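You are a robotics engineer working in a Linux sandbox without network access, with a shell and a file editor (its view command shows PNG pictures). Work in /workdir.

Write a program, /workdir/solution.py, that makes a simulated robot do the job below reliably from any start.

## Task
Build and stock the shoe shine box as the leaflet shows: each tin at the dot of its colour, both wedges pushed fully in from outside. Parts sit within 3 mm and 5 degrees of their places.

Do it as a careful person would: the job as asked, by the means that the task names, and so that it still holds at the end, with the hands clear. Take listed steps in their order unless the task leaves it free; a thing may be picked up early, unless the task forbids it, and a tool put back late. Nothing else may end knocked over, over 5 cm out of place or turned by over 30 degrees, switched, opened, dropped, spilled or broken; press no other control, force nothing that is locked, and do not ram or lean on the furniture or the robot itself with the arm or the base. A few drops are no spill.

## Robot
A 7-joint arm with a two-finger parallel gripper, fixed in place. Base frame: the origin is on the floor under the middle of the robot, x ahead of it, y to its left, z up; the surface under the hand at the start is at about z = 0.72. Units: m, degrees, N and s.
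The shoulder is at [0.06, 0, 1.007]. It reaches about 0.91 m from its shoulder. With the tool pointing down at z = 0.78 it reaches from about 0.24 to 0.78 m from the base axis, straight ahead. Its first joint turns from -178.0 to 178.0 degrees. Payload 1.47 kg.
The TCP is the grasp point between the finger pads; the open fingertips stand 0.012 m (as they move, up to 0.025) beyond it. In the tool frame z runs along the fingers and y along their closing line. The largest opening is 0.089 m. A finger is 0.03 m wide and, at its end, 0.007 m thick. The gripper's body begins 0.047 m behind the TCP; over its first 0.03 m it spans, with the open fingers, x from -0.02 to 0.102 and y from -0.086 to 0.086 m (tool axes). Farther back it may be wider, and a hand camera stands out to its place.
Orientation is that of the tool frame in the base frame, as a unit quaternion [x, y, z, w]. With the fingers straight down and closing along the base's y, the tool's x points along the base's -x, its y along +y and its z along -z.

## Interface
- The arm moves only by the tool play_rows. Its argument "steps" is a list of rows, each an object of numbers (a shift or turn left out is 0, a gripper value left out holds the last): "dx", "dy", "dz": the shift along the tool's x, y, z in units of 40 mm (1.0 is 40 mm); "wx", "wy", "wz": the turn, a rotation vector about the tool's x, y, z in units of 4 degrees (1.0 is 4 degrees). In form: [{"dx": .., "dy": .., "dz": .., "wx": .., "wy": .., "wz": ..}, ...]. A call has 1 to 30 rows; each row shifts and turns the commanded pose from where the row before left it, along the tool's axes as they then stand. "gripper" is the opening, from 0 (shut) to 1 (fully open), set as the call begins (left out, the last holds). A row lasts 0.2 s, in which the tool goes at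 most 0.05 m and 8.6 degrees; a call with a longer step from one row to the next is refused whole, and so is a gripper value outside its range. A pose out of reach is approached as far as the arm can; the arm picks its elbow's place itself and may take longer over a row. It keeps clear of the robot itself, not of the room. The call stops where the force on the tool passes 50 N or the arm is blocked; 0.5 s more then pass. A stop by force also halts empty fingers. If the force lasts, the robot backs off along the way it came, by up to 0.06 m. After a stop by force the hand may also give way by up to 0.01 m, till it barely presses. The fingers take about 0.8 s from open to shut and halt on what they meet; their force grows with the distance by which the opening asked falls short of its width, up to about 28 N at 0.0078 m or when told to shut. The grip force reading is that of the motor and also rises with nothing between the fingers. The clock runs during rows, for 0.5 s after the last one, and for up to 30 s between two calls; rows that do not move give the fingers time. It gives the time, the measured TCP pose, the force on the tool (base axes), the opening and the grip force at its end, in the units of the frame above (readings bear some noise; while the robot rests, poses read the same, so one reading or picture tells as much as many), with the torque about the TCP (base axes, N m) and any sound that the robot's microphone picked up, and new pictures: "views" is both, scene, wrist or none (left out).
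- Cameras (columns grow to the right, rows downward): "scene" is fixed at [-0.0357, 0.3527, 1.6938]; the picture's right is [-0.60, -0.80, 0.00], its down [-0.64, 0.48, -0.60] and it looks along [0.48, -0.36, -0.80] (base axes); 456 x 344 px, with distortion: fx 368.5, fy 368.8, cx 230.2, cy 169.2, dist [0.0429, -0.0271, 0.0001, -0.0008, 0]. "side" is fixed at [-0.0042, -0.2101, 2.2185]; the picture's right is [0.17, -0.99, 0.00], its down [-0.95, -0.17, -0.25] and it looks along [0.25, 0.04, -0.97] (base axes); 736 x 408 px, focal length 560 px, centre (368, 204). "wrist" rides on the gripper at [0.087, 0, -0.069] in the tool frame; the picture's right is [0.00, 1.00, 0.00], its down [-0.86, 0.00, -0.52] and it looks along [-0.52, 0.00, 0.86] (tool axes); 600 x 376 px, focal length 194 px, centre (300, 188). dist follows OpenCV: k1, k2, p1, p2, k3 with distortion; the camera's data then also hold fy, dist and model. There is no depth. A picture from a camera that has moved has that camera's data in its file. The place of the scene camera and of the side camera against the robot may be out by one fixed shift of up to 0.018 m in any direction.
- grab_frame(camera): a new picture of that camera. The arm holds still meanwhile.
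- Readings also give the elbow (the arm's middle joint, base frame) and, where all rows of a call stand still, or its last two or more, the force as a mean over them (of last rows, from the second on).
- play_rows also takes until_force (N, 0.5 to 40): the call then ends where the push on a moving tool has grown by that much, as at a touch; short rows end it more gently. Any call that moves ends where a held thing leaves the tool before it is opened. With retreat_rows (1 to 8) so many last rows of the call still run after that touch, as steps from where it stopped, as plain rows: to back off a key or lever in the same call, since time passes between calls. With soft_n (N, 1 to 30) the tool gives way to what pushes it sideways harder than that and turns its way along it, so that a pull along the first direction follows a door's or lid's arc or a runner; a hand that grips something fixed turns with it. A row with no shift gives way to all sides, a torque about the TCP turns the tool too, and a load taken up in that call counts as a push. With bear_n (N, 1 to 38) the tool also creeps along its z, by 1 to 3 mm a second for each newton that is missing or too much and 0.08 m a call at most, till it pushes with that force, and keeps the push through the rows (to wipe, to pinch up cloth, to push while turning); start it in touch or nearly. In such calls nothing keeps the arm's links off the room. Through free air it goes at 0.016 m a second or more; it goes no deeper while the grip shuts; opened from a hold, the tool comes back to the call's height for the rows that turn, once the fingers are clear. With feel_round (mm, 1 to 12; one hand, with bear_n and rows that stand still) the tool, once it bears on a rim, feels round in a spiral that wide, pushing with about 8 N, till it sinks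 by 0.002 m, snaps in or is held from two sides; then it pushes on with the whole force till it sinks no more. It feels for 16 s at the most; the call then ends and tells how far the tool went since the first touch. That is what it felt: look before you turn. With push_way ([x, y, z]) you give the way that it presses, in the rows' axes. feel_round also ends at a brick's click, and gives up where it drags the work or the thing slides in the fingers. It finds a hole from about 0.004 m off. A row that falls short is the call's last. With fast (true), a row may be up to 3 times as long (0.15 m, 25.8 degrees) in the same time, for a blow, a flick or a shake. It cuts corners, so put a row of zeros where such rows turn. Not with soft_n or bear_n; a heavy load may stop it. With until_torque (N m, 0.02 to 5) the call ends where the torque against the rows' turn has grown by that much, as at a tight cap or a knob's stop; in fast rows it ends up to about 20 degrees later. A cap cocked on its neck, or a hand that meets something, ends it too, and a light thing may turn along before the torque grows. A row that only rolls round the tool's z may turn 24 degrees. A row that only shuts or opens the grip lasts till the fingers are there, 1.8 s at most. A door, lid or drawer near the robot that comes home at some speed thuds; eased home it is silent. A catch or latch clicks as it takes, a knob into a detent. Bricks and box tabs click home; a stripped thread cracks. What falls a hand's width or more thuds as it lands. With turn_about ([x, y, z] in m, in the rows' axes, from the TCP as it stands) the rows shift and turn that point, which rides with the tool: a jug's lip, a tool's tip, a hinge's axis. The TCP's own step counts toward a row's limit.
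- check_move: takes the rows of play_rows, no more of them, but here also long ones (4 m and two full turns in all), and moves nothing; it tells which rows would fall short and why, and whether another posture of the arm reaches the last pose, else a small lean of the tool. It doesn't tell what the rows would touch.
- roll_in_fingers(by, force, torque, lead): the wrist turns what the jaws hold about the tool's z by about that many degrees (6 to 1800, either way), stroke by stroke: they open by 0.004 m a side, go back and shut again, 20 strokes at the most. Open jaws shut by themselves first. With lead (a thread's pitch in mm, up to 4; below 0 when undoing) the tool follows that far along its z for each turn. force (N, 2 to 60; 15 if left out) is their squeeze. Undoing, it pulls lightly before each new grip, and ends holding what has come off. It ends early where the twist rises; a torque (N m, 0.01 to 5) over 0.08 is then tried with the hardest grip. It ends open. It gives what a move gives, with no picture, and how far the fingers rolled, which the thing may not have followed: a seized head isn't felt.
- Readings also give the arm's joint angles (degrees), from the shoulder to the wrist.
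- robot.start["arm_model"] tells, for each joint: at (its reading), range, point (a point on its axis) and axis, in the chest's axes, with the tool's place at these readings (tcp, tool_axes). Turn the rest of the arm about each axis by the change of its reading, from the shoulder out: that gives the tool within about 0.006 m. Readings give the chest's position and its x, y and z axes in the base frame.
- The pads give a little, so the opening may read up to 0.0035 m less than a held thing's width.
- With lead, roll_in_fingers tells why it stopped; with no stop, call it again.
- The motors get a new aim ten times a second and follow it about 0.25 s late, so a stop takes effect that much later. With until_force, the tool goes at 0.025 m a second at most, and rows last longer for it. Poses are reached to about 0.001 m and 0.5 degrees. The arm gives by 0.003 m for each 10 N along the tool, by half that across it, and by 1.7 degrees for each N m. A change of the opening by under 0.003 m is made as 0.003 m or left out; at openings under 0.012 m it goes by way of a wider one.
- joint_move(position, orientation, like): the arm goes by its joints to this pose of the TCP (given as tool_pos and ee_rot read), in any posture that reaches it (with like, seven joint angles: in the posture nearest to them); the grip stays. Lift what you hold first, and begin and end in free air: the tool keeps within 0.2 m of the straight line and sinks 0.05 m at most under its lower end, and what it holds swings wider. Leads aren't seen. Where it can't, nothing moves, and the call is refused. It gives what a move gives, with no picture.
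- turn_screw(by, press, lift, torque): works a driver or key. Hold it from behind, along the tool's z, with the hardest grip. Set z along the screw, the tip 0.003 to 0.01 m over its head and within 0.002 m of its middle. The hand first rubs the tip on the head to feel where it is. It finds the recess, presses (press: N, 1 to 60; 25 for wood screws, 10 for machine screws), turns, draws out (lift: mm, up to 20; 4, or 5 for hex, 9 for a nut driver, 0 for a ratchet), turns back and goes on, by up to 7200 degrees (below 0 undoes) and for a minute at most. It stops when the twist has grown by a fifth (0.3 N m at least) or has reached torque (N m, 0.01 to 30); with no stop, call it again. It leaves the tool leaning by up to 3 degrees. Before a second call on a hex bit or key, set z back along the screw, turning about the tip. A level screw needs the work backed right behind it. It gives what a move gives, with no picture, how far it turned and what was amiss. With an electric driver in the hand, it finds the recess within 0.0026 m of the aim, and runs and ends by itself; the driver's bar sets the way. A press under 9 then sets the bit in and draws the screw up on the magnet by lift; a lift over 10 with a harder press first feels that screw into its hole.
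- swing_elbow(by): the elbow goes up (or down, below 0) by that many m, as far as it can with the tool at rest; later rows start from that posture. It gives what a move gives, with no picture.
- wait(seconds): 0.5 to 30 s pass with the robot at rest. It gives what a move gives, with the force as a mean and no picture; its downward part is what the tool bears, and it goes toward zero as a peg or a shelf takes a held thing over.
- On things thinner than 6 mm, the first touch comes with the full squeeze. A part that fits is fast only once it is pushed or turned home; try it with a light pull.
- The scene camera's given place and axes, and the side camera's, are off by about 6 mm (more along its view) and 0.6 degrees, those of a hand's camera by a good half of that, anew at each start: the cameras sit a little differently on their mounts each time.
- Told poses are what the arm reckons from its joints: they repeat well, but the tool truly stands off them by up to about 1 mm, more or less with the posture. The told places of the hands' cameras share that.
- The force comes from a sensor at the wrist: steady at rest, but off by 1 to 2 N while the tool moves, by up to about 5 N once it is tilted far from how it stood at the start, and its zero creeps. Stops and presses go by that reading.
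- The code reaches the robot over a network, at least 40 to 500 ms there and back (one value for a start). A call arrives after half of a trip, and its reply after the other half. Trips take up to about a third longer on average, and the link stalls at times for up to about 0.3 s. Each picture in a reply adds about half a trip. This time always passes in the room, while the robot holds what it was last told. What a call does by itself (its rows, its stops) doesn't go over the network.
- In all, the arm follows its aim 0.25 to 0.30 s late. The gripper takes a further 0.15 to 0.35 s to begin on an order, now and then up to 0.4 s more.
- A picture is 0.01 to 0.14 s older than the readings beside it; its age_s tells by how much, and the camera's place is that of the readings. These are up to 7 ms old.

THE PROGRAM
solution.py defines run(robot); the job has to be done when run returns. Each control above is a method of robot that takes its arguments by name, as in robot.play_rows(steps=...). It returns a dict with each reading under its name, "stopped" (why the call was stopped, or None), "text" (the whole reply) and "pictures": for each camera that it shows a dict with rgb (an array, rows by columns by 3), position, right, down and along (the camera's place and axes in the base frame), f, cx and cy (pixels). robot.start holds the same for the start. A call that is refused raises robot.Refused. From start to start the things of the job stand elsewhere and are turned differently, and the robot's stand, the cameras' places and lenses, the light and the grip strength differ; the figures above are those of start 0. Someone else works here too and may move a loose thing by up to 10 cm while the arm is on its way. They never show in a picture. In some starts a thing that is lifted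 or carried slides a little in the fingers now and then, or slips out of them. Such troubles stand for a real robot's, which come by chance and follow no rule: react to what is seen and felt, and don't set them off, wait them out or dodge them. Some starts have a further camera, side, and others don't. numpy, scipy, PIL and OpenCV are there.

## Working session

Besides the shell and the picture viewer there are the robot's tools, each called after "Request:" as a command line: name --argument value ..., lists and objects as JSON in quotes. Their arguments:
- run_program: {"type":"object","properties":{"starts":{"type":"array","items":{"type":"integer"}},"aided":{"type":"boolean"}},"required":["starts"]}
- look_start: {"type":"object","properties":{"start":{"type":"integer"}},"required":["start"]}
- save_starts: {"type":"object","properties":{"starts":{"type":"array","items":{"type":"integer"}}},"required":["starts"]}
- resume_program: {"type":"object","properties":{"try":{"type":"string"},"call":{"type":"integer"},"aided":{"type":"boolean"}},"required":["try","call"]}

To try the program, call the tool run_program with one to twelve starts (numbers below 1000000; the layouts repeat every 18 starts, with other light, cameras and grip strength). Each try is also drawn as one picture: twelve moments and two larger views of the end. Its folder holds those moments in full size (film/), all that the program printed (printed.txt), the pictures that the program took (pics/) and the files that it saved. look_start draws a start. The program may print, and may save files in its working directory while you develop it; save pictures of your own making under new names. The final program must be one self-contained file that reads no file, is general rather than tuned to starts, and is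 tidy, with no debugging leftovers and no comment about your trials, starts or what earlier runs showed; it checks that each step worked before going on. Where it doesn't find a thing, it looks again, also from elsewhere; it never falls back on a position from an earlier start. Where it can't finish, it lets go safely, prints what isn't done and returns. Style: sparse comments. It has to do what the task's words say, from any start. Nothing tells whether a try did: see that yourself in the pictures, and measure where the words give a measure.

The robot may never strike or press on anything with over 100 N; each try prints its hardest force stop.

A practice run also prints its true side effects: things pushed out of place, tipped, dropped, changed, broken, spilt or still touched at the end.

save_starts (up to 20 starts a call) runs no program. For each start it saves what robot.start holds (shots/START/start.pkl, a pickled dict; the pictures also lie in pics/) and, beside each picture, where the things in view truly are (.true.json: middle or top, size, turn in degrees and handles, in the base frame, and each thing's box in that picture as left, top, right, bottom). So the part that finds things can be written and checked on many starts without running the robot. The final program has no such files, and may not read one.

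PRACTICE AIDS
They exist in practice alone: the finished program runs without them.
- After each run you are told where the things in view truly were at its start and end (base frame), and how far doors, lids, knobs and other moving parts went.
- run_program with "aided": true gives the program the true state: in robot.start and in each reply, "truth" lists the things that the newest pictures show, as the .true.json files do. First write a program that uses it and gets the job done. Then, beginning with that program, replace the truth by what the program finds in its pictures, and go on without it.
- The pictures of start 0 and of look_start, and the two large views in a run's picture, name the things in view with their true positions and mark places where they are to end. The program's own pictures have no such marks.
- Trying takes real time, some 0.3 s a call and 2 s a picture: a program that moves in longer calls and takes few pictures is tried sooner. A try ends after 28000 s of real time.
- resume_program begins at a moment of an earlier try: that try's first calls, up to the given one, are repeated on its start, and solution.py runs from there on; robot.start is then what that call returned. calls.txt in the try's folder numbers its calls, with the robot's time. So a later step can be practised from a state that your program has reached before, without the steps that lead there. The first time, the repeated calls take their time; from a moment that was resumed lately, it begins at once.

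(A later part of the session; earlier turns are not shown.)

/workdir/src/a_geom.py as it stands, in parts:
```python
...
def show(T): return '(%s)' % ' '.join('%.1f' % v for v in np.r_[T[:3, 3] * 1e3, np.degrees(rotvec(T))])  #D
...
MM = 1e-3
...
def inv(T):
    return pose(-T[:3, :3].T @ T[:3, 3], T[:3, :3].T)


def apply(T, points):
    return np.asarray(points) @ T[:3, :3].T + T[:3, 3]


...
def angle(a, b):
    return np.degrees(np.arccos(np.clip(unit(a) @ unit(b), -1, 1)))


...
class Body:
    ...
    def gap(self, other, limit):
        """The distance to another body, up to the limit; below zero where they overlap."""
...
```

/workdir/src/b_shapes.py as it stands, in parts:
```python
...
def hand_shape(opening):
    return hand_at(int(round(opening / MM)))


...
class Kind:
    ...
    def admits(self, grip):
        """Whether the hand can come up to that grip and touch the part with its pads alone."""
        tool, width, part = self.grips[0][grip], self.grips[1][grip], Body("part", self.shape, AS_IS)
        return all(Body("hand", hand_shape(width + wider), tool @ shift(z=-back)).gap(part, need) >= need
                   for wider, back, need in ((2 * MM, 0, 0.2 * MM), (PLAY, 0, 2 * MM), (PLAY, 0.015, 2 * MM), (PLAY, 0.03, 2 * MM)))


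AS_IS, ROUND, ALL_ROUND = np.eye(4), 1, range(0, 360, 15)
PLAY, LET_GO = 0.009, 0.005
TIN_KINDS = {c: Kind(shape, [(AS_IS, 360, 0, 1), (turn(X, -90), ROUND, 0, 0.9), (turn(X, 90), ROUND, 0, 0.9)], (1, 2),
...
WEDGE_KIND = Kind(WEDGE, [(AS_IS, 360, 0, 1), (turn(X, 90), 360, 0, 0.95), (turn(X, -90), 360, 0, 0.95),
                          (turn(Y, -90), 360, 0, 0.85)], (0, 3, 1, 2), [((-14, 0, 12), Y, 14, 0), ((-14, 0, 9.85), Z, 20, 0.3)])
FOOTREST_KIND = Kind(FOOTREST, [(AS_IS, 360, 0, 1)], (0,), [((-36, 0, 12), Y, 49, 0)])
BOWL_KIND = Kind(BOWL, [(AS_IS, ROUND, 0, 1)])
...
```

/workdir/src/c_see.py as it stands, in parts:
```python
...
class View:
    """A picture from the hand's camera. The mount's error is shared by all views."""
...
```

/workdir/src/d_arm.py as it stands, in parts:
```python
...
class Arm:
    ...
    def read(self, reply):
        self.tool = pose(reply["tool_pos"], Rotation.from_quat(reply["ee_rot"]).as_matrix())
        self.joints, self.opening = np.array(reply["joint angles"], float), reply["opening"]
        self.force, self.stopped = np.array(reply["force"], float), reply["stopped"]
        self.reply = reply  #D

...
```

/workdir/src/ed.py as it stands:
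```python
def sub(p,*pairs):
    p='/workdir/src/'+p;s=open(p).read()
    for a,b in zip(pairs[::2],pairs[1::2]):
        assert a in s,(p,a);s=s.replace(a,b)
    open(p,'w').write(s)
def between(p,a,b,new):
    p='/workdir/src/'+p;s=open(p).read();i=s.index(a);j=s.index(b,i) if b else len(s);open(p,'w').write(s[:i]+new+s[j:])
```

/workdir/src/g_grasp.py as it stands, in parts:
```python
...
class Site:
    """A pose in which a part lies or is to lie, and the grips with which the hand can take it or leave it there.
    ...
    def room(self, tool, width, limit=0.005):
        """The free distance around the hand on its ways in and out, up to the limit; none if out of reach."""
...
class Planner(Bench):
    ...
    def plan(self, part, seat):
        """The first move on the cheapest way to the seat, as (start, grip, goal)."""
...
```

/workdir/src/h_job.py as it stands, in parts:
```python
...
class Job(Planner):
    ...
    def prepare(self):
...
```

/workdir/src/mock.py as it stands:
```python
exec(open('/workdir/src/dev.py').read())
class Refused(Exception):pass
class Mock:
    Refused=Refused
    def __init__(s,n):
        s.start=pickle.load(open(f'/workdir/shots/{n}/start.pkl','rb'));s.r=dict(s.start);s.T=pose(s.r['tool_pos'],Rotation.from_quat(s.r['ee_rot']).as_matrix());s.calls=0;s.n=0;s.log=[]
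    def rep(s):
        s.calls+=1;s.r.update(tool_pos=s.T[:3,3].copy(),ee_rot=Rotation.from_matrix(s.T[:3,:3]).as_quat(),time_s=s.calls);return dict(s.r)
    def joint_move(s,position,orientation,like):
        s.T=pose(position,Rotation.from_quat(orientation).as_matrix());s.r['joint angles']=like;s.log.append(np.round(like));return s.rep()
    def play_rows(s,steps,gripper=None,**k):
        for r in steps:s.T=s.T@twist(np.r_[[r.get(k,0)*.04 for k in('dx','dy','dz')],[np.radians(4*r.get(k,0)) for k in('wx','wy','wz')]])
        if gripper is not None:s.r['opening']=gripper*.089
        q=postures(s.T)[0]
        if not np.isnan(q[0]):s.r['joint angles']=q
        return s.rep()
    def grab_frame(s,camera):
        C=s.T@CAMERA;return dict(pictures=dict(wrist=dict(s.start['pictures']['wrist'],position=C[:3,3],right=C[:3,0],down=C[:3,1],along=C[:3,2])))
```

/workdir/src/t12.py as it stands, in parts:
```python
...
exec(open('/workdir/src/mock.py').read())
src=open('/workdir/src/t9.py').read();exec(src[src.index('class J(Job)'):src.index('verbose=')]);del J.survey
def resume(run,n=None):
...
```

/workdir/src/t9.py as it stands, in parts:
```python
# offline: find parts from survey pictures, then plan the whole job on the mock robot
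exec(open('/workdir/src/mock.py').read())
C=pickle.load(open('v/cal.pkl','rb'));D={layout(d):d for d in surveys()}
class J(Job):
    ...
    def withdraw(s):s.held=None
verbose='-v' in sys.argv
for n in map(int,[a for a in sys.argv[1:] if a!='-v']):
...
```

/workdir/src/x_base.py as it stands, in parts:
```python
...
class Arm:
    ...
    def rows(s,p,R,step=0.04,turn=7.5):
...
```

View /workdir/v/m.png

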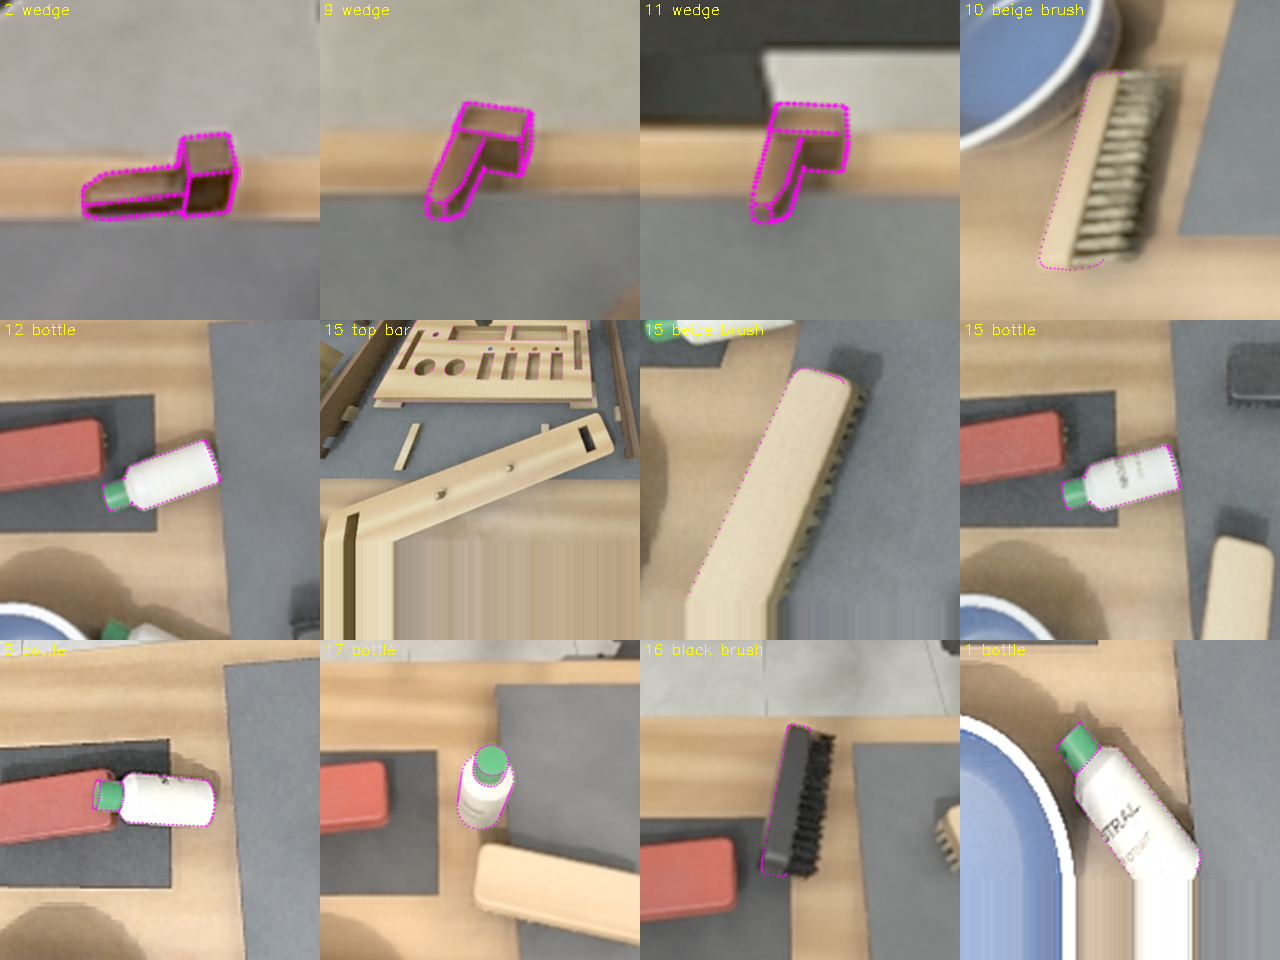

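```bash
cd /workdir; export OMP_NUM_THREADS=1 OPENBLAS_NUM_THREADS=1; python - <<'E'
exec(open('/workdir/src/ed.py').read())
sub('b_shapes.py',"[((-14, 0, 12), Y, 14, 0), ((-14, 0, 9.85), Z, 20, 0.3)]","\n                  [((-14, 0, 12), Y, 14, 0), ((-14, 0, 9.85), Z, 20, 0.3), ((-14, 0, 18.5), X, 14, 1)]\n                  + [((-14, y, 13.6), X, 14, 1) for y in (6.9, -6.9)]","(0, 3, 1, 2), \n","(0, 1, 2),\n","PLAY, LET_GO = 0.009, 0.005","PLAY, LET_GO = 0.007, 0.005")
E
cat > /tmp/d.py <<'E'
__name__='x';exec(open('/workdir/src/mock.py').read())
src=open('/workdir/src/t9.py').read();exec(src[src.index('C=pickle'):src.index('verbose=')])
for n,name,near in[(2,'wedge',(-190,146)),(9,'wedge',(-181,296)),(11,'wedge',(-181,278)),(10,'beige brush',(148,-489))]:
    V=[];P,View.mount=C[n];j=J(Mock(n));j.prepare();c=apply(j.frame,(near[0]*MM,near[1]*MM,-.015))
    p=[p for p in j.parts if p.name==name and p.T is not None and np.linalg.norm(p.centre-c)<.05][0]
    s=Site(j,p,p.T);G,W,Cs=p.kind.grips;rows=[]
    for sp,g in np.argwhere(np.isfinite(s.costs)):
        if p.kind.admits(g):
            t=s.tools[sp,g];h=Body('',hand_shape(W[g]+PLAY),t);r=min((h.gap(b,.01),b.name) for b in s.obstacles);rows.append((round(r[0]*1e3,1),r[1],round(s.room(t,W[g])*1e3,1),round(s.costs[sp,g],1),round(Cs[g],1),round(angle(t[:3,2],-Z)),show(G[g]),sp))
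    print(n,len(rows),sum(r[2]>1.2 for r in rows));[print('  ',*r) for r in sorted(rows,key=lambda r:(-r[2],-r[0]))[:6]]
    seat=[x for t in j.steps[:2]+[j.steps[5]] for x in t if p in x.choices][0]
    if name=='wedge':
        for e,pp in zip(j.steps[2],j.steps[2][0].choices):e.part=pp;pp.T=e.T
    try:a,g,b=j.plan(p,Site(j,p,seat.T,seat.way,seat.run,LET_GO));print(show(G[g]),show(inv(j.frame)@b.T))
    except Trouble as e:print(e)
E
python /tmp/d.py 2>&1 | cut -c1-200
```

```text
2 424 61
   10.0 base plate 5.0 0.3 3.9 16 (-14.0 -12.4 39.4 119.3 119.3 -15.7) 0
   10.0 base plate 5.0 0.6 3.9 1 (-14.0 -18.9 37.1 127.3 127.3 -0.0) 0
   10.0 base plate 5.0 1.1 3.9 16 (-14.0 -12.4 39.4 119.3 -119.3 15.7) 0
   10.0 base plate 5.0 0.8 3.9 1 (-14.0 -18.9 37.1 127.3 -127.3 0.0) 0
   7.9 furniture 5.0 0.5 3.9 1 (-14.0 -12.0 42.0 127.3 127.3 -0.0) 0
   7.9 furniture 5.0 0.7 3.9 1 (-14.0 -12.0 42.0 127.3 -127.3 0.0) 0
plan wedge [0, 34, 1] 9.04 effort 1577 110
(-14.0 0.0 38.5 127.3 127.3 -0.0) (-18.1 265.1 -22.0 0.0 0.0 -60.0)
9 265 39
   6.2 furniture 5.0 0.6 3.2 1 (-19.5 -25.8 9.8 15.7 -119.3 -119.3) 0
   6.2 furniture 5.0 0.6 3.2 1 (-19.5 -25.8 9.8 -89.4 -11.8 11.8) 0
   5.9 furniture 5.0 2.2 3.9 34 (-14.0 -33.2 14.9 -90.7 -90.7 -52.4) 0
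   5.8 furniture 5.0 3.2 3.9 47 (-14.0 -32.0 21.7 -100.8 -100.8 -41.8) 0
   5.7 furniture 5.0 0.6 3.2 14 (-12.6 -26.3 9.8 29.6 -110.4 -110.4) 0
   5.7 furniture 5.0 0.4 3.2 14 (-12.6 -26.3 9.8 -87.8 -23.5 23.5) 0
plan wedge [0, 81, 2, 1] 21.28 effort 2367 110
(-19.5 -25.8 9.8 -89.4 -11.8 11.8) (-49.5 279.9 -15.3 -80.9 -46.7 46.7)
11 109 17
   6.5 furniture 5.0 2.4 3.9 34 (-14.0 -33.2 14.9 -90.7 -90.7 -52.4) 0
   6.1 furniture 5.0 3.3 3.9 48 (-14.0 -32.0 21.7 -100.8 -100.8 -41.8) 0
   5.7 furniture 5.0 1.3 3.2 14 (-12.6 -26.3 9.8 29.6 -110.4 -110.4) 0
   5.7 furniture 5.0 0.8 3.2 14 (-12.6 -26.3 9.8 -87.8 -23.5 23.5) 0
   5.0 furniture 4.9 2.1 3.2 29 (-5.9 -25.1 9.8 41.8 -100.8 -100.8) 0
   5.0 furniture 4.9 0.9 3.2 29 (-5.9 -25.1 9.8 -84.9 -35.2 35.2) 0
plan wedge [0, 78, 21, 1] 21.74 effort 3401 110
(-12.6 -26.3 9.8 -87.8 -23.5 23.5) (-13.2 426.4 -15.3 -87.8 -23.5 23.5)
10 82 0
   -5.2 bowl 0.0 2.5 2.8 35 (26.2 -22.8 17.5 29.6 -110.4 -110.4) 1
   -5.2 bowl 0.0 2.5 2.8 35 (26.2 -22.8 17.5 -87.8 -23.5 23.5) 1
   -6.4 bowl 0.0 3.1 3.5 50 (27.7 -24.6 17.5 41.8 -100.8 -100.8) 1
   -6.4 bowl 0.0 3.0 3.5 50 (27.7 -24.6 17.5 -84.9 -35.2 35.2) 1
   -6.6 bowl 0.0 3.1 2.6 50 (25.2 -22.2 17.5 41.8 -100.8 -100.8) 1
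   -6.7 bowl 0.0 2.4 1.6 35 (29.7 -16.7 17.5 29.6 -110.4 -110.4) 1
no grip gets the beige brush to its place
```

```bash
cd /workdir; wc -l src/[a-h]_*.py; cat src/a_geom.py src/b_shapes.py
```

```text
  229 src/a_geom.py
  168 src/b_shapes.py
  253 src/c_see.py
  126 src/d_arm.py
  106 src/e_move.py
  161 src/f_scene.py
  153 src/g_grasp.py
  237 src/h_job.py
 1433 total
"""Builds and stocks the shoe shine box. Shapes are given in mm, everything else in m and degrees."""
import itertools
from functools import cached_property, lru_cache

import cv2
import numpy as np
from scipy import ndimage
from scipy.sparse.csgraph import dijkstra
from scipy.spatial import ConvexHull, KDTree
from scipy.spatial.transform import Rotation

import time  #D
np.set_printoptions(precision=2, suppress=True, linewidth=200)  #D
def log(*a, **k): print(*a, flush=True, file=open('log.txt', 'a'), **k)  #D
def show(T): return '(%s)' % ' '.join('%.1f' % v for v in np.r_[T[:3, 3] * 1e3, np.degrees(rotvec(T))])  #D
import pickle  #D
def dump(job, tag, part, T, view): pickle.dump((tag, part.name, T, view.told, job.opening, View.mount, View.pine, [(b.name, b.T) for b in job.standing(part)]), open('dump.pkl', 'ab'))  #D
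RESUME = None  #D
class Counted:  #D
    def __init__(s, r): s.r, s.n, s.start, s.Refused = r, 0, r.start, r.Refused  #D
    def __getattr__(s, k):  #D
        s.n += 1  #D
        return getattr(s.r, k)  #D
def keep(job):  #D
    n = job.robot.n + (RESUME['n'] if RESUME else 0); L = lambda T: None if T is None else np.asarray(T).tolist()  #D
    st = dict(n=n, mount=L(View.mount), pine=L(View.pine), frame=L(job.frame), aim=L(job.aim), parts=[(L(p.T), p.seated) for p in job.parts], dots=job.dots,  #D
              cradles=[([p.kind.cradle for p in job.parts].index(c.shape), L(c.T)) for c in job.cradles], seats=[job.parts.index(s.part) if s.part else None for t in job.steps for s in t])  #D
    open('states.txt', 'a').write(repr(st) + '\n'); log('state', n, job.reply['time_s'])  #D
def restore(job, parts):  #D
    job.parts = [job.plate] + parts; View.mount, View.pine = np.array(RESUME['mount']), np.float32(RESUME['pine']); job.settle(np.array(RESUME['parts'][0][0]), STRAYS); job.aim = np.array(RESUME['aim'])  #D
    for p, (T, s) in zip(job.parts, RESUME['parts']): p.T, p.seated = T and np.array(T), s  #D
    job.cradles = [Body('cradle', job.parts[i].kind.cradle, np.array(T)) for i, T in RESUME['cradles']]  #D
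    return RESUME['dots']  #D
MM = 1e-3
X, Y, Z = np.eye(3)
FILLET = [(1, 0), (0.87, 0.5), (0.5, 0.87), (0, 1)]


# ---------------------------------------------------------------- poses and shapes

def pose(position=(0, 0, 0), axes=np.eye(3)):
    T = np.eye(4)
    T[:3, :3], T[:3, 3] = axes, position
    return T


def shift(x=0, y=0, z=0):
    return pose((x, y, z))


def turn(axis, degrees):
    return pose(axes=cv2.Rodrigues(np.radians(degrees) * np.asarray(axis, float))[0])


def twist(v):
    return pose(v[:3], cv2.Rodrigues(np.array(v[3:6], float))[0])


def inv(T):
    return pose(-T[:3, :3].T @ T[:3, 3], T[:3, :3].T)


def apply(T, points):
    return np.asarray(points) @ T[:3, :3].T + T[:3, 3]


def unit(v):
    return v / (np.linalg.norm(v, axis=-1, keepdims=True) + 1e-12)


def angle(a, b):
    return np.degrees(np.arccos(np.clip(unit(a) @ unit(b), -1, 1)))


def rotvec(T):
    return Rotation.from_matrix(T[:3, :3]).as_rotvec()


def apart(A, B, point):
    """How far two poses differ: the distance at a point of theirs, and the angle."""
    return np.linalg.norm(apply(A, point) - apply(B, point)), np.degrees(np.linalg.norm(rotvec(inv(A) @ B)))


def heading(v):
    return np.degrees(np.arctan2(v[1], v[0]))


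def box(xs, ys, zs):
    return np.array(list(itertools.product(xs, ys, zs)), float)


def upright(outline, thickness):
    return np.array([(x, y, z) for x, z in outline for y in (-thickness / 2, thickness / 2)], float)


def slab(outline, zs):
    return np.array([(x, y, z) for x, y in outline for z in zs], float)


def ring(radius, x=0, y=0, n=32):
    a = np.arange(n) * 2 * np.pi / n
    return np.c_[x + radius * np.cos(a), y + radius * np.sin(a)]


def lathe(profile, x=0, y=0, n=32):
    return np.vstack([slab(ring(r, x, y, n), [z]) for r, z in profile])


def rounded(length, width, radius):
    corner = ring(radius, n=16)[:5] + (length / 2 - radius, width / 2 - radius)
    return np.vstack([corner * s for s in itertools.product((1, -1), repeat=2)])


def pillow(length, width, radius, bottom, top, fillet):
    insets = fillet * (1 - np.array(FILLET))
    return np.vstack([slab(rounded(length - 2 * a, width - 2 * a, radius - a), (bottom + b, top - b)) for a, b in insets])


def mirrored(*pieces):
    return [p * (s, 1, 1) for p in pieces for s in (1, -1)]


def spread(a, b, spacing, least=1):
    n = max(least, int(round(np.linalg.norm(b - a) / spacing)))
    return a + (b - a) * ((np.arange(n) + 0.5) / n)[:, None]


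class Shape:
    """A union of convex pieces, with sample points on its edges and on its skin."""

    def __init__(self, pieces, colours=None, marks=(), spacing=3.0, grain=6.0, blurred=()):
        self.pieces = [np.asarray(p, float) * MM for p in pieces]
        hulls = [ConvexHull(p) for p in self.pieces]
        self.planes = [np.unique(h.equations.round(6), axis=0) for h in hulls]
        self.corners = np.vstack([p[h.vertices] for p, h in zip(self.pieces, hulls)])
        self.bounds = np.array([self.corners.min(0), self.corners.max(0)])
        self.centre = self.bounds.mean(0)
        self.radius = np.linalg.norm(self.corners - self.centre, axis=1).max()
        colours = colours or [""] * len(hulls)
        edges = [self.creases(h, spacing * MM)[:0 if i in blurred else None] for i, h in enumerate(hulls)]
        for outline in marks:
            outline = np.asarray(outline, float) * MM
            facing = unit(np.cross(outline[1] - outline[0], outline[2] - outline[1]))
            edges.append([np.r_[p, unit(b - a), facing, facing, 1]
                          for a, b in zip(outline, np.roll(outline, 1, 0)) for p in spread(a, b, spacing * MM)])
        self.edge_colour = np.repeat(colours + colours[:1] * len(marks), [len(e) for e in edges])
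        edges = np.vstack(edges)
        self.edge, self.tangent, self.side_a, self.side_b = np.split(edges[:, :12], 4, axis=1)
        self.sharp = edges[:, 12] > 0
        skin = [self.faces(h, grain * MM) for h in hulls]
        self.skin, self.normal = np.split(np.vstack(skin), 2, axis=1)
        self.colour = np.repeat(colours, [len(s) for s in skin])
        self.probes = np.vstack([self.corners, self.skin, self.edge[self.sharp][::2]])

    def distance(self, points):
        return np.min([(points @ p[:, :3].T + p[:, 3]).max(1) for p in self.planes], axis=0)

    def rim(self, eye):
        """Which edge points lie on the outline, as seen from the eye."""
        rays = eye - self.edge
        return ((rays * self.side_a).sum(1) > 0) != ((rays * self.side_b).sum(1) > 0)

    def creases(self, hull, spacing):
        rows = []
        for i, (face, neighbours) in enumerate(zip(hull.simplices, hull.neighbors)):
            for k, j in enumerate(neighbours):
                na, nb = hull.equations[[i, j], :3]
                if j > i and na @ nb < 0.9999:
                    a, b = hull.points[np.delete(face, k)]
                    inward = unit(na * (na @ nb) - nb), unit(nb * (na @ nb) - na)
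                    rows += [np.r_[p, unit(b - a), na, nb, na @ nb < 0.8, inward[0], inward[1]]
                             for p in spread(a, b, spacing)]
        rows = np.array(rows)
        exposed = [self.distance(rows[:, :3] + 3e-4 * rows[:, t:t + 3] + 1e-4 * rows[:, n:n + 3]) > 0
                   for t, n in ((13, 6), (16, 9))]
        return rows[exposed[0] & exposed[1], :13]

    def faces(self, hull, grain):
        corners = hull.points[hull.simplices]
        area = np.linalg.norm(np.cross(corners[:, 1] - corners[:, 0], corners[:, 2] - corners[:, 0]), axis=1) / 2
        k = np.arange(max(6, int(area.sum() / grain ** 2))) + 0.5
        face = np.searchsorted(np.cumsum(area), k / len(k) * area.sum())
        a, b = np.sqrt(k * 0.7549 % 1)[:, None], (k * 0.5698 % 1)[:, None]
        points = corners[face, 0] * (1 - a) + corners[face, 1] * a * (1 - b) + corners[face, 2] * a * b
        normals = hull.equations[face, :3]
        return np.c_[points, normals][self.distance(points + 1e-4 * normals) > 0]

    def hides(self, eye, points, slack):
        """Which points lie behind this shape, grown by slack, as seen from the eye."""
        rays = points - eye
        length = np.linalg.norm(rays, axis=1)
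        near = np.linalg.norm(np.cross(rays, self.centre - eye), axis=1) < (self.radius + abs(slack)) * length
        hidden = np.zeros(len(points), bool)
        if near.any():
            for planes in self.planes:
                rate = rays[near] @ planes[:, :3].T
                reach = (slack - planes[:, 3] - planes[:, :3] @ eye) / np.where(rate == 0, 1e-12, rate)
                enter = np.where(rate < 0, reach, 0).max(1)
                leave = np.where(rate >= 0, reach, np.inf).min(1)
                hidden[near] |= (enter < leave) & (enter < 1 - (1.5 * MM + max(slack, 0)) / length[near])
        return hidden


class Body:
    def __init__(self, name, shape, T=None):
        self.name, self.shape, self.T = name, shape, T

    @property
    def centre(self):
        return apply(self.T, self.shape.centre)

    @property
    def bottom(self):
        return apply(self.T, self.shape.corners)[:, 2].min()

    def hides(self, eye, points, slack):
        back = inv(self.T)
        return self.shape.hides(apply(back, eye), apply(back, points), slack)

    def gap(self, other, limit):
        """The distance to another body, up to the limit; below zero where they overlap."""
        if np.linalg.norm(self.centre - other.centre) < self.shape.radius + other.shape.radius + limit:
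            for a, b in ((self, other), (other, self)):
                local = apply(inv(a.T) @ b.T, b.shape.probes)
                low, high = a.shape.bounds
                local = local[((local > low - abs(limit)) & (local < high + abs(limit))).all(1)]
                if len(local):
                    limit = min(limit, a.shape.distance(local).min())
        return limit


# ---------------------------------------------------------------- the kit

TIN_SLOTS = [(33, y) for y in (104, 67, 30, -7)]
POCKETS = {"black": (-34, 72), "beige": (-34, -36)}
BOTTLE_HOLES = [(36, -55), (36, -102)]
DAUBER_HOLE = (-30, -109)
SPAN, DEPTH, DOT_X = 138, 14, 1
TABLE_HEIGHT = 0.72


def frame_of(x, y, length, width):
    return [(x + i * length / 2, y + j * width / 2) for i, j in ((1, 1), (-1, 1), (-1, -1), (1, -1))]


CUTOUTS = ([frame_of(x, y, 49.7, 19.4) for x, y in TIN_SLOTS]
           + [frame_of(x, y, 33.6, 97.5) for x, y in POCKETS.values()]
           + [frame_of(0, y, 80.7, 12.6) for y in (SPAN, -SPAN)]
           + [ring(15.5, x, y, 24) for x, y in BOTTLE_HOLES] + [ring(5.4, *DAUBER_HOLE, 12)])
PLATE = Shape([box((-86, 86), (-156, 156), (-22, 0))], ["pine"], [slab(c, [0]) for c in CUTOUTS], 5, 12)
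TIN = lathe([(25.8 + 2 * i, s * (7 + 2 * j)) for s in (1, -1) for i, j in FILLET], n=40)[:, [0, 2, 1]]
LABEL = [slab(ring(r, n=24), [-9])[:, [0, 2, 1]] for r in (20.9, 23)]
TINS = {c: Shape([TIN], [c], LABEL, 4, 5) for c in ("black", "brown", "red", "blue")}
DAUBER = Shape([lathe([(5, 0), (5, 69)], n=16), lathe([(9, 69), (11, 71), (11, 82.5)], n=24),
                lathe([(10, 82.5), (11, 96)], n=16)], ["pine", "pine", "black"], grain=4, blurred=[2])
BOTTLE = Shape([lathe([(14, 0), (15, 1), (15, 56), (13, 59), (7, 62.5)]), lathe([(8.9, 62.5), (8.9, 78)])],
               ["white", "green"], grain=5)
BRUSHES = {c: Shape([pillow(97.6, 33, 7, 19, 35, 3), box((-46, 46), (-13.5, 13.5), (0, 19))], [c, ""], blurred=[1])
           for c in ("black", "beige", "red")}
PANEL = Shape([box((-40, 40), (-5.9, 5.9), (0, 14)), box((-84, 84), (-6, 6), (14, 48)),
               box((-67.6, 67.6), (-6, 6), (48, 70)), *mirrored(box((76.4, 84), (-6, 6), (48, 70))),
               upright([(-50, 70), (50, 70), (26, 118), (-26, 118)], 12), box((-15, 15), (-6, 6), (118, 129.6)),
               *mirrored(box((5.6, 15), (-6, 6), (129.6, 141))),
               upright([(-15, 141), (15, 141), (15, 151), (12, 155), (-12, 155), (-15, 151)], 12)],
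              ["pine"] * 10, spacing=4, grain=8)
SLAT = Shape([upright([(-158, 12), (158, 12), (158, 34), (154, 38), (-154, 38), (-158, 34)], 8),
              box((-131.5, 131.5), (-4, 4), (0, 12)), *mirrored(box((144.5, 158), (-4, 4), (0, 12)))],
             ["walnut"] * 4, spacing=4, grain=8)
BAR = Shape([box((-131.4, 131.4), (-25, 25), (0, 12)),
             *mirrored(box((131.4, 144.6), (15.4, 25), (0, 12)), box((131.4, 144.6), (-25, -15.4), (0, 12)),
                       slab([(144.6, s * 25) for s in (1, -1)] + [p for p in rounded(330, 50, 6) if p[0] > 0], (0, 12)),
                       lathe([(4, 12), (4, 19.5), (2.7, 22)], x=40, n=12))], ["pine"] * 9, spacing=4, grain=9)
WEDGE = Shape([box((-20.7, -7.3), (-6.7, 6.7), (0, 19.7)),
               np.vstack([box([-7.3], (-5, 5), (0, 8.9)), box([15], (-5, 5), (0, 8.3)), box([21], (-3, 3), (0, 5))])],
              ["walnut"] * 2, spacing=2, grain=3)
HEEL = [(-70, 8), (-67.3, 16), (-60, 21.8), (-20, 21.8)]
SOLE = [(-20, 21.8), (25, 27.8), (55, 22.5), (67.5, 10), (70, 3)]
FOOTREST = Shape([slab([(x, s * y) for x, y in half for s in (1, -1)], (0, 19.5)) for half in (HEEL, SOLE)]
                 + [box((-30.5, -23), (-19.5, 19.5), (19.5, 25.5))], ["walnut", "walnut", "black"],
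                 [slab(frame_of(x, 0, 4.2, 36), [20]) for x in np.arange(8) * 9 - 6.2])
BOWL = Shape([lathe([(52, 0), (64, 14), (70, 50)])], ["blue"], spacing=6, grain=10)
BOWL.edge_colour[:] = ""


def block(xs, ys, zs):
    return Shape([box(xs, ys, zs)], spacing=1000, grain=1000)


# These are placed from the middle of the plate's top.
MAT = block((-178, 182), (-455, 455), (-31, -22))
TABLE = block((-600, 900), (-1000, 1000), (-200, -31))
LEAFLETS = Shape([upright([(235, -31), (380, 255), (600, 255), (600, -31)], 1400)], spacing=1000, grain=1000)
UNSEEN = block((-250, 300), (-750, 600), (-31, 140))
STRAYS = block((-250, 300), (-750, 600), (-31, 55))
CORNER_STOPS = block((-94, 94), (-164, 164), (-22, -14))
FOREARM = Shape([lathe([(45, -260), (68, -60), (68, 20), (45, 50)], n=10)], spacing=25, grain=25)
COLUMN = Shape([lathe([(85, 700), (85, 1100)], 60, n=12), box((-150, 190), (-130, 130), (600, 755))], spacing=40, grain=50)


def finger_reach(opening):
    return np.sqrt(0.055 ** 2 - (opening / 2 - 0.009) ** 2) - 0.030


def hand_shape(opening):
    return hand_at(int(round(opening / MM)))


@lru_cache(None)
def hand_at(opening):
    h, tip = opening / 2, finger_reach(opening * MM) / MM
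    lean = np.arcsin((h - 9) / 55) + 0.33
    knuckle = np.vstack([ring(7, 35 + 51 * np.sin(lean), 51 * np.cos(lean) - 91, 8), [(h + 16, tip - 42), (46, -93), (h + 8, tip - 60)]])
    finger = [box((-15.5, 15.5), (h, h + 6.5), (tip - 38, tip)), box((-11, 11), (h + 3, h + 13), (tip - 42, tip - 11)),
              np.vstack([box((-16, 16), (h + 1, h + 18), [tip - 41]), box((-14, 14), (h + 4, h + 24), [tip - 62])]),
              slab(knuckle, (-8, 8))[:, [2, 0, 1]]]
    housing = [np.vstack([box((-20, 24), (-50, 50), [-47]), box((-36, 36), (-50, 50), [-135])]),
               box((-56, -25), (-17, 17), (-119, -81)), lathe([(53, -150), (53, -172), (45, -290)], n=10)]
    camera = [upright([(71, -77), (94, -62), (109, -85), (86, -100)], 44), np.vstack([box([30], (-8, 8), (-128, -115)), box([80], (-8, 8), (-100, -85))])]
    shape = Shape([f * (1, s, 1) for f in finger for s in (1, -1)] + housing + camera, spacing=6, grain=12)
    shape.planes = shape.planes[:-2]
    return shape


class Kind:
    """What parts of one sort have in common.

    rests: the ways it can lie, as (turn, yaw after which it looks the same, height of its support, odds).
    steady: the rests in which it may be put down. pinches: (point, closing axis, width, cost), in mm.
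    spins: the turns that leave it the same. cradle: the holder that it comes in.
    """

    def __init__(self, shape, rests, steady=(), pinches=(), spins=(0,), spin_axis=Z, cradle=None):
        self.shape, self.steady, self.pinches, self.cradle = shape, steady, pinches, cradle
        self.rests = [(self.resting(turned, lift * MM), period, odds) for turned, period, lift, odds in rests]
        self.spin_axis, self.spins = spin_axis, np.array([turn(spin_axis, a) for a in spins])

    def resting(self, turned, lift):
        centre = apply(turned, self.shape.centre)
        return shift(-centre[0], -centre[1], lift - apply(turned, self.shape.corners)[:, 2].min()) @ turned

    @cached_property
    def grips(self):
        """Tool poses in the part's frame, with their widths and costs."""
        grips = []
        for point, axis, width, extra in self.pinches:
            swings = [180] if axis is self.spin_axis and len(self.spins) > 2 else range(0, 360, 15)
            for y, swing, depth, aside in itertools.product((axis, -axis), swings, (14, 9, 5, 1.5), (0, 6, -6, 12, -12)):
                z = apply(turn(axis, swing), np.roll(axis, 1))
                x = np.cross(y, z)
                tip = (point + depth * z + aside * x) * MM
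                cost = extra + ((14 - depth) / 9) ** 2 + (aside / 12) ** 2
                grips.append((pose(tip - finger_reach(width * MM) * z, np.c_[x, y, z]), width * MM, cost))
        return tuple(map(np.array, zip(*grips)))

    @lru_cache(None)
    def admits(self, grip):
        """Whether the hand can come up to that grip and touch the part with its pads alone."""
        tool, width, part = self.grips[0][grip], self.grips[1][grip], Body("part", self.shape, AS_IS)
        return all(Body("hand", hand_shape(width + wider), tool @ shift(z=-back)).gap(part, need) >= need
                   for wider, back, need in ((2 * MM, 0, 0.2 * MM), (PLAY, 0, 2 * MM), (PLAY, 0.015, 2 * MM), (PLAY, 0.03, 2 * MM)))


AS_IS, ROUND, ALL_ROUND = np.eye(4), 1, range(0, 360, 15)
PLAY, LET_GO = 0.007, 0.005
TIN_KINDS = {c: Kind(shape, [(AS_IS, 360, 0, 1), (turn(X, -90), ROUND, 0, 0.9), (turn(X, 90), ROUND, 0, 0.9)], (1, 2),
                     [((0, 0, 14), Y, 18, 0), ((0, 0, 0), X, 56, 3)], ALL_ROUND, Y, block((-28, 28), (-16, 16), (-28, -19)))
             for c, shape in TINS.items()}
BRUSH_KINDS = {c: Kind(shape, [(AS_IS, 180, 0, 1), (turn(X, 86), 360, 0, 0.9), (turn(Y, 90), 360, 0, 0.8),
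                               (turn(X, 180), 180, 0, 0.6)], (0, 2, 1),
                       [((0, 0, 27), Y, 33, 0), ((25, 0, 27), Y, 33, 0.3), ((20, 0, 17.5), Z, 35, 0.6)], (0, 180))
               for c, shape in BRUSHES.items()}
DAUBER_KIND = Kind(DAUBER, [(AS_IS, ROUND, 0, 1), (turn(Y, 85), 360, 0, 0.9)], (1,), [((0, 0, 78), Y, 22, 0)], ALL_ROUND,
                   cradle=Shape([lathe([(11, 0), (11, 14)], n=8)], spacing=10))
BOTTLE_KIND = Kind(BOTTLE, [(AS_IS, ROUND, 0, 1), (turn(Y, 90), 360, 0, 1), (turn(Y, 58), 360, 0, 0.9)], (0, 1),
                   [((0, 0, 47), Y, 30, 0), ((0, 0, 34), Y, 30, 0.3)], ALL_ROUND)
PANEL_KIND = Kind(PANEL, [(AS_IS, 180, 0, 1), (turn(X, 90), 360, 0, 0.9)], (0, 1),
                  [((0, 0, 143), Y, 12, 0), ((0, 0, 140), X, 30, 2)], (0, 180), cradle=block((-48, 48), (-14, 14), (0, 11)))
SLAT_KIND = Kind(SLAT, [(AS_IS, 180, 0, 1), (turn(X, 90), 360, 0, 0.9)], (0,), [((x, 0, 30), Y, 8, x / 200) for x in (0, 56)], (0, 180),
                 cradle=Shape(mirrored(box((85, 105), (-12, 12), (0, 12))), spacing=10))
BAR_KIND = Kind(BAR, [(AS_IS, 180, 8, 1), (AS_IS, 180, 0, 1)], (1,), [((0, 0, 7), Y, 50, 0)], (0, 180))
WEDGE_KIND = Kind(WEDGE, [(AS_IS, 360, 0, 1), (turn(X, 90), 360, 0, 0.95), (turn(X, -90), 360, 0, 0.95),
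                          (turn(Y, -90), 360, 0, 0.85)], (0, 1, 2),
                  [((-14, 0, 12), Y, 14, 0), ((-14, 0, 9.85), Z, 20, 0.3), ((-14, 0, 18.5), X, 14, 1)]
                  + [((-14, y, 13.6), X, 14, 1) for y in (6.9, -6.9)])
FOOTREST_KIND = Kind(FOOTREST, [(AS_IS, 360, 0, 1)], (0,), [((-36, 0, 12), Y, 49, 0)])
BOWL_KIND = Kind(BOWL, [(AS_IS, ROUND, 0, 1)])


class Part(Body):
    """T is None while its place is not known."""

    def __init__(self, name, kind):
        super().__init__(name, kind.shape)
        self.kind, self.seated, self.last_place = kind, False, None

    def lose(self):
        self.last_place, self.T = self.centre, None
```

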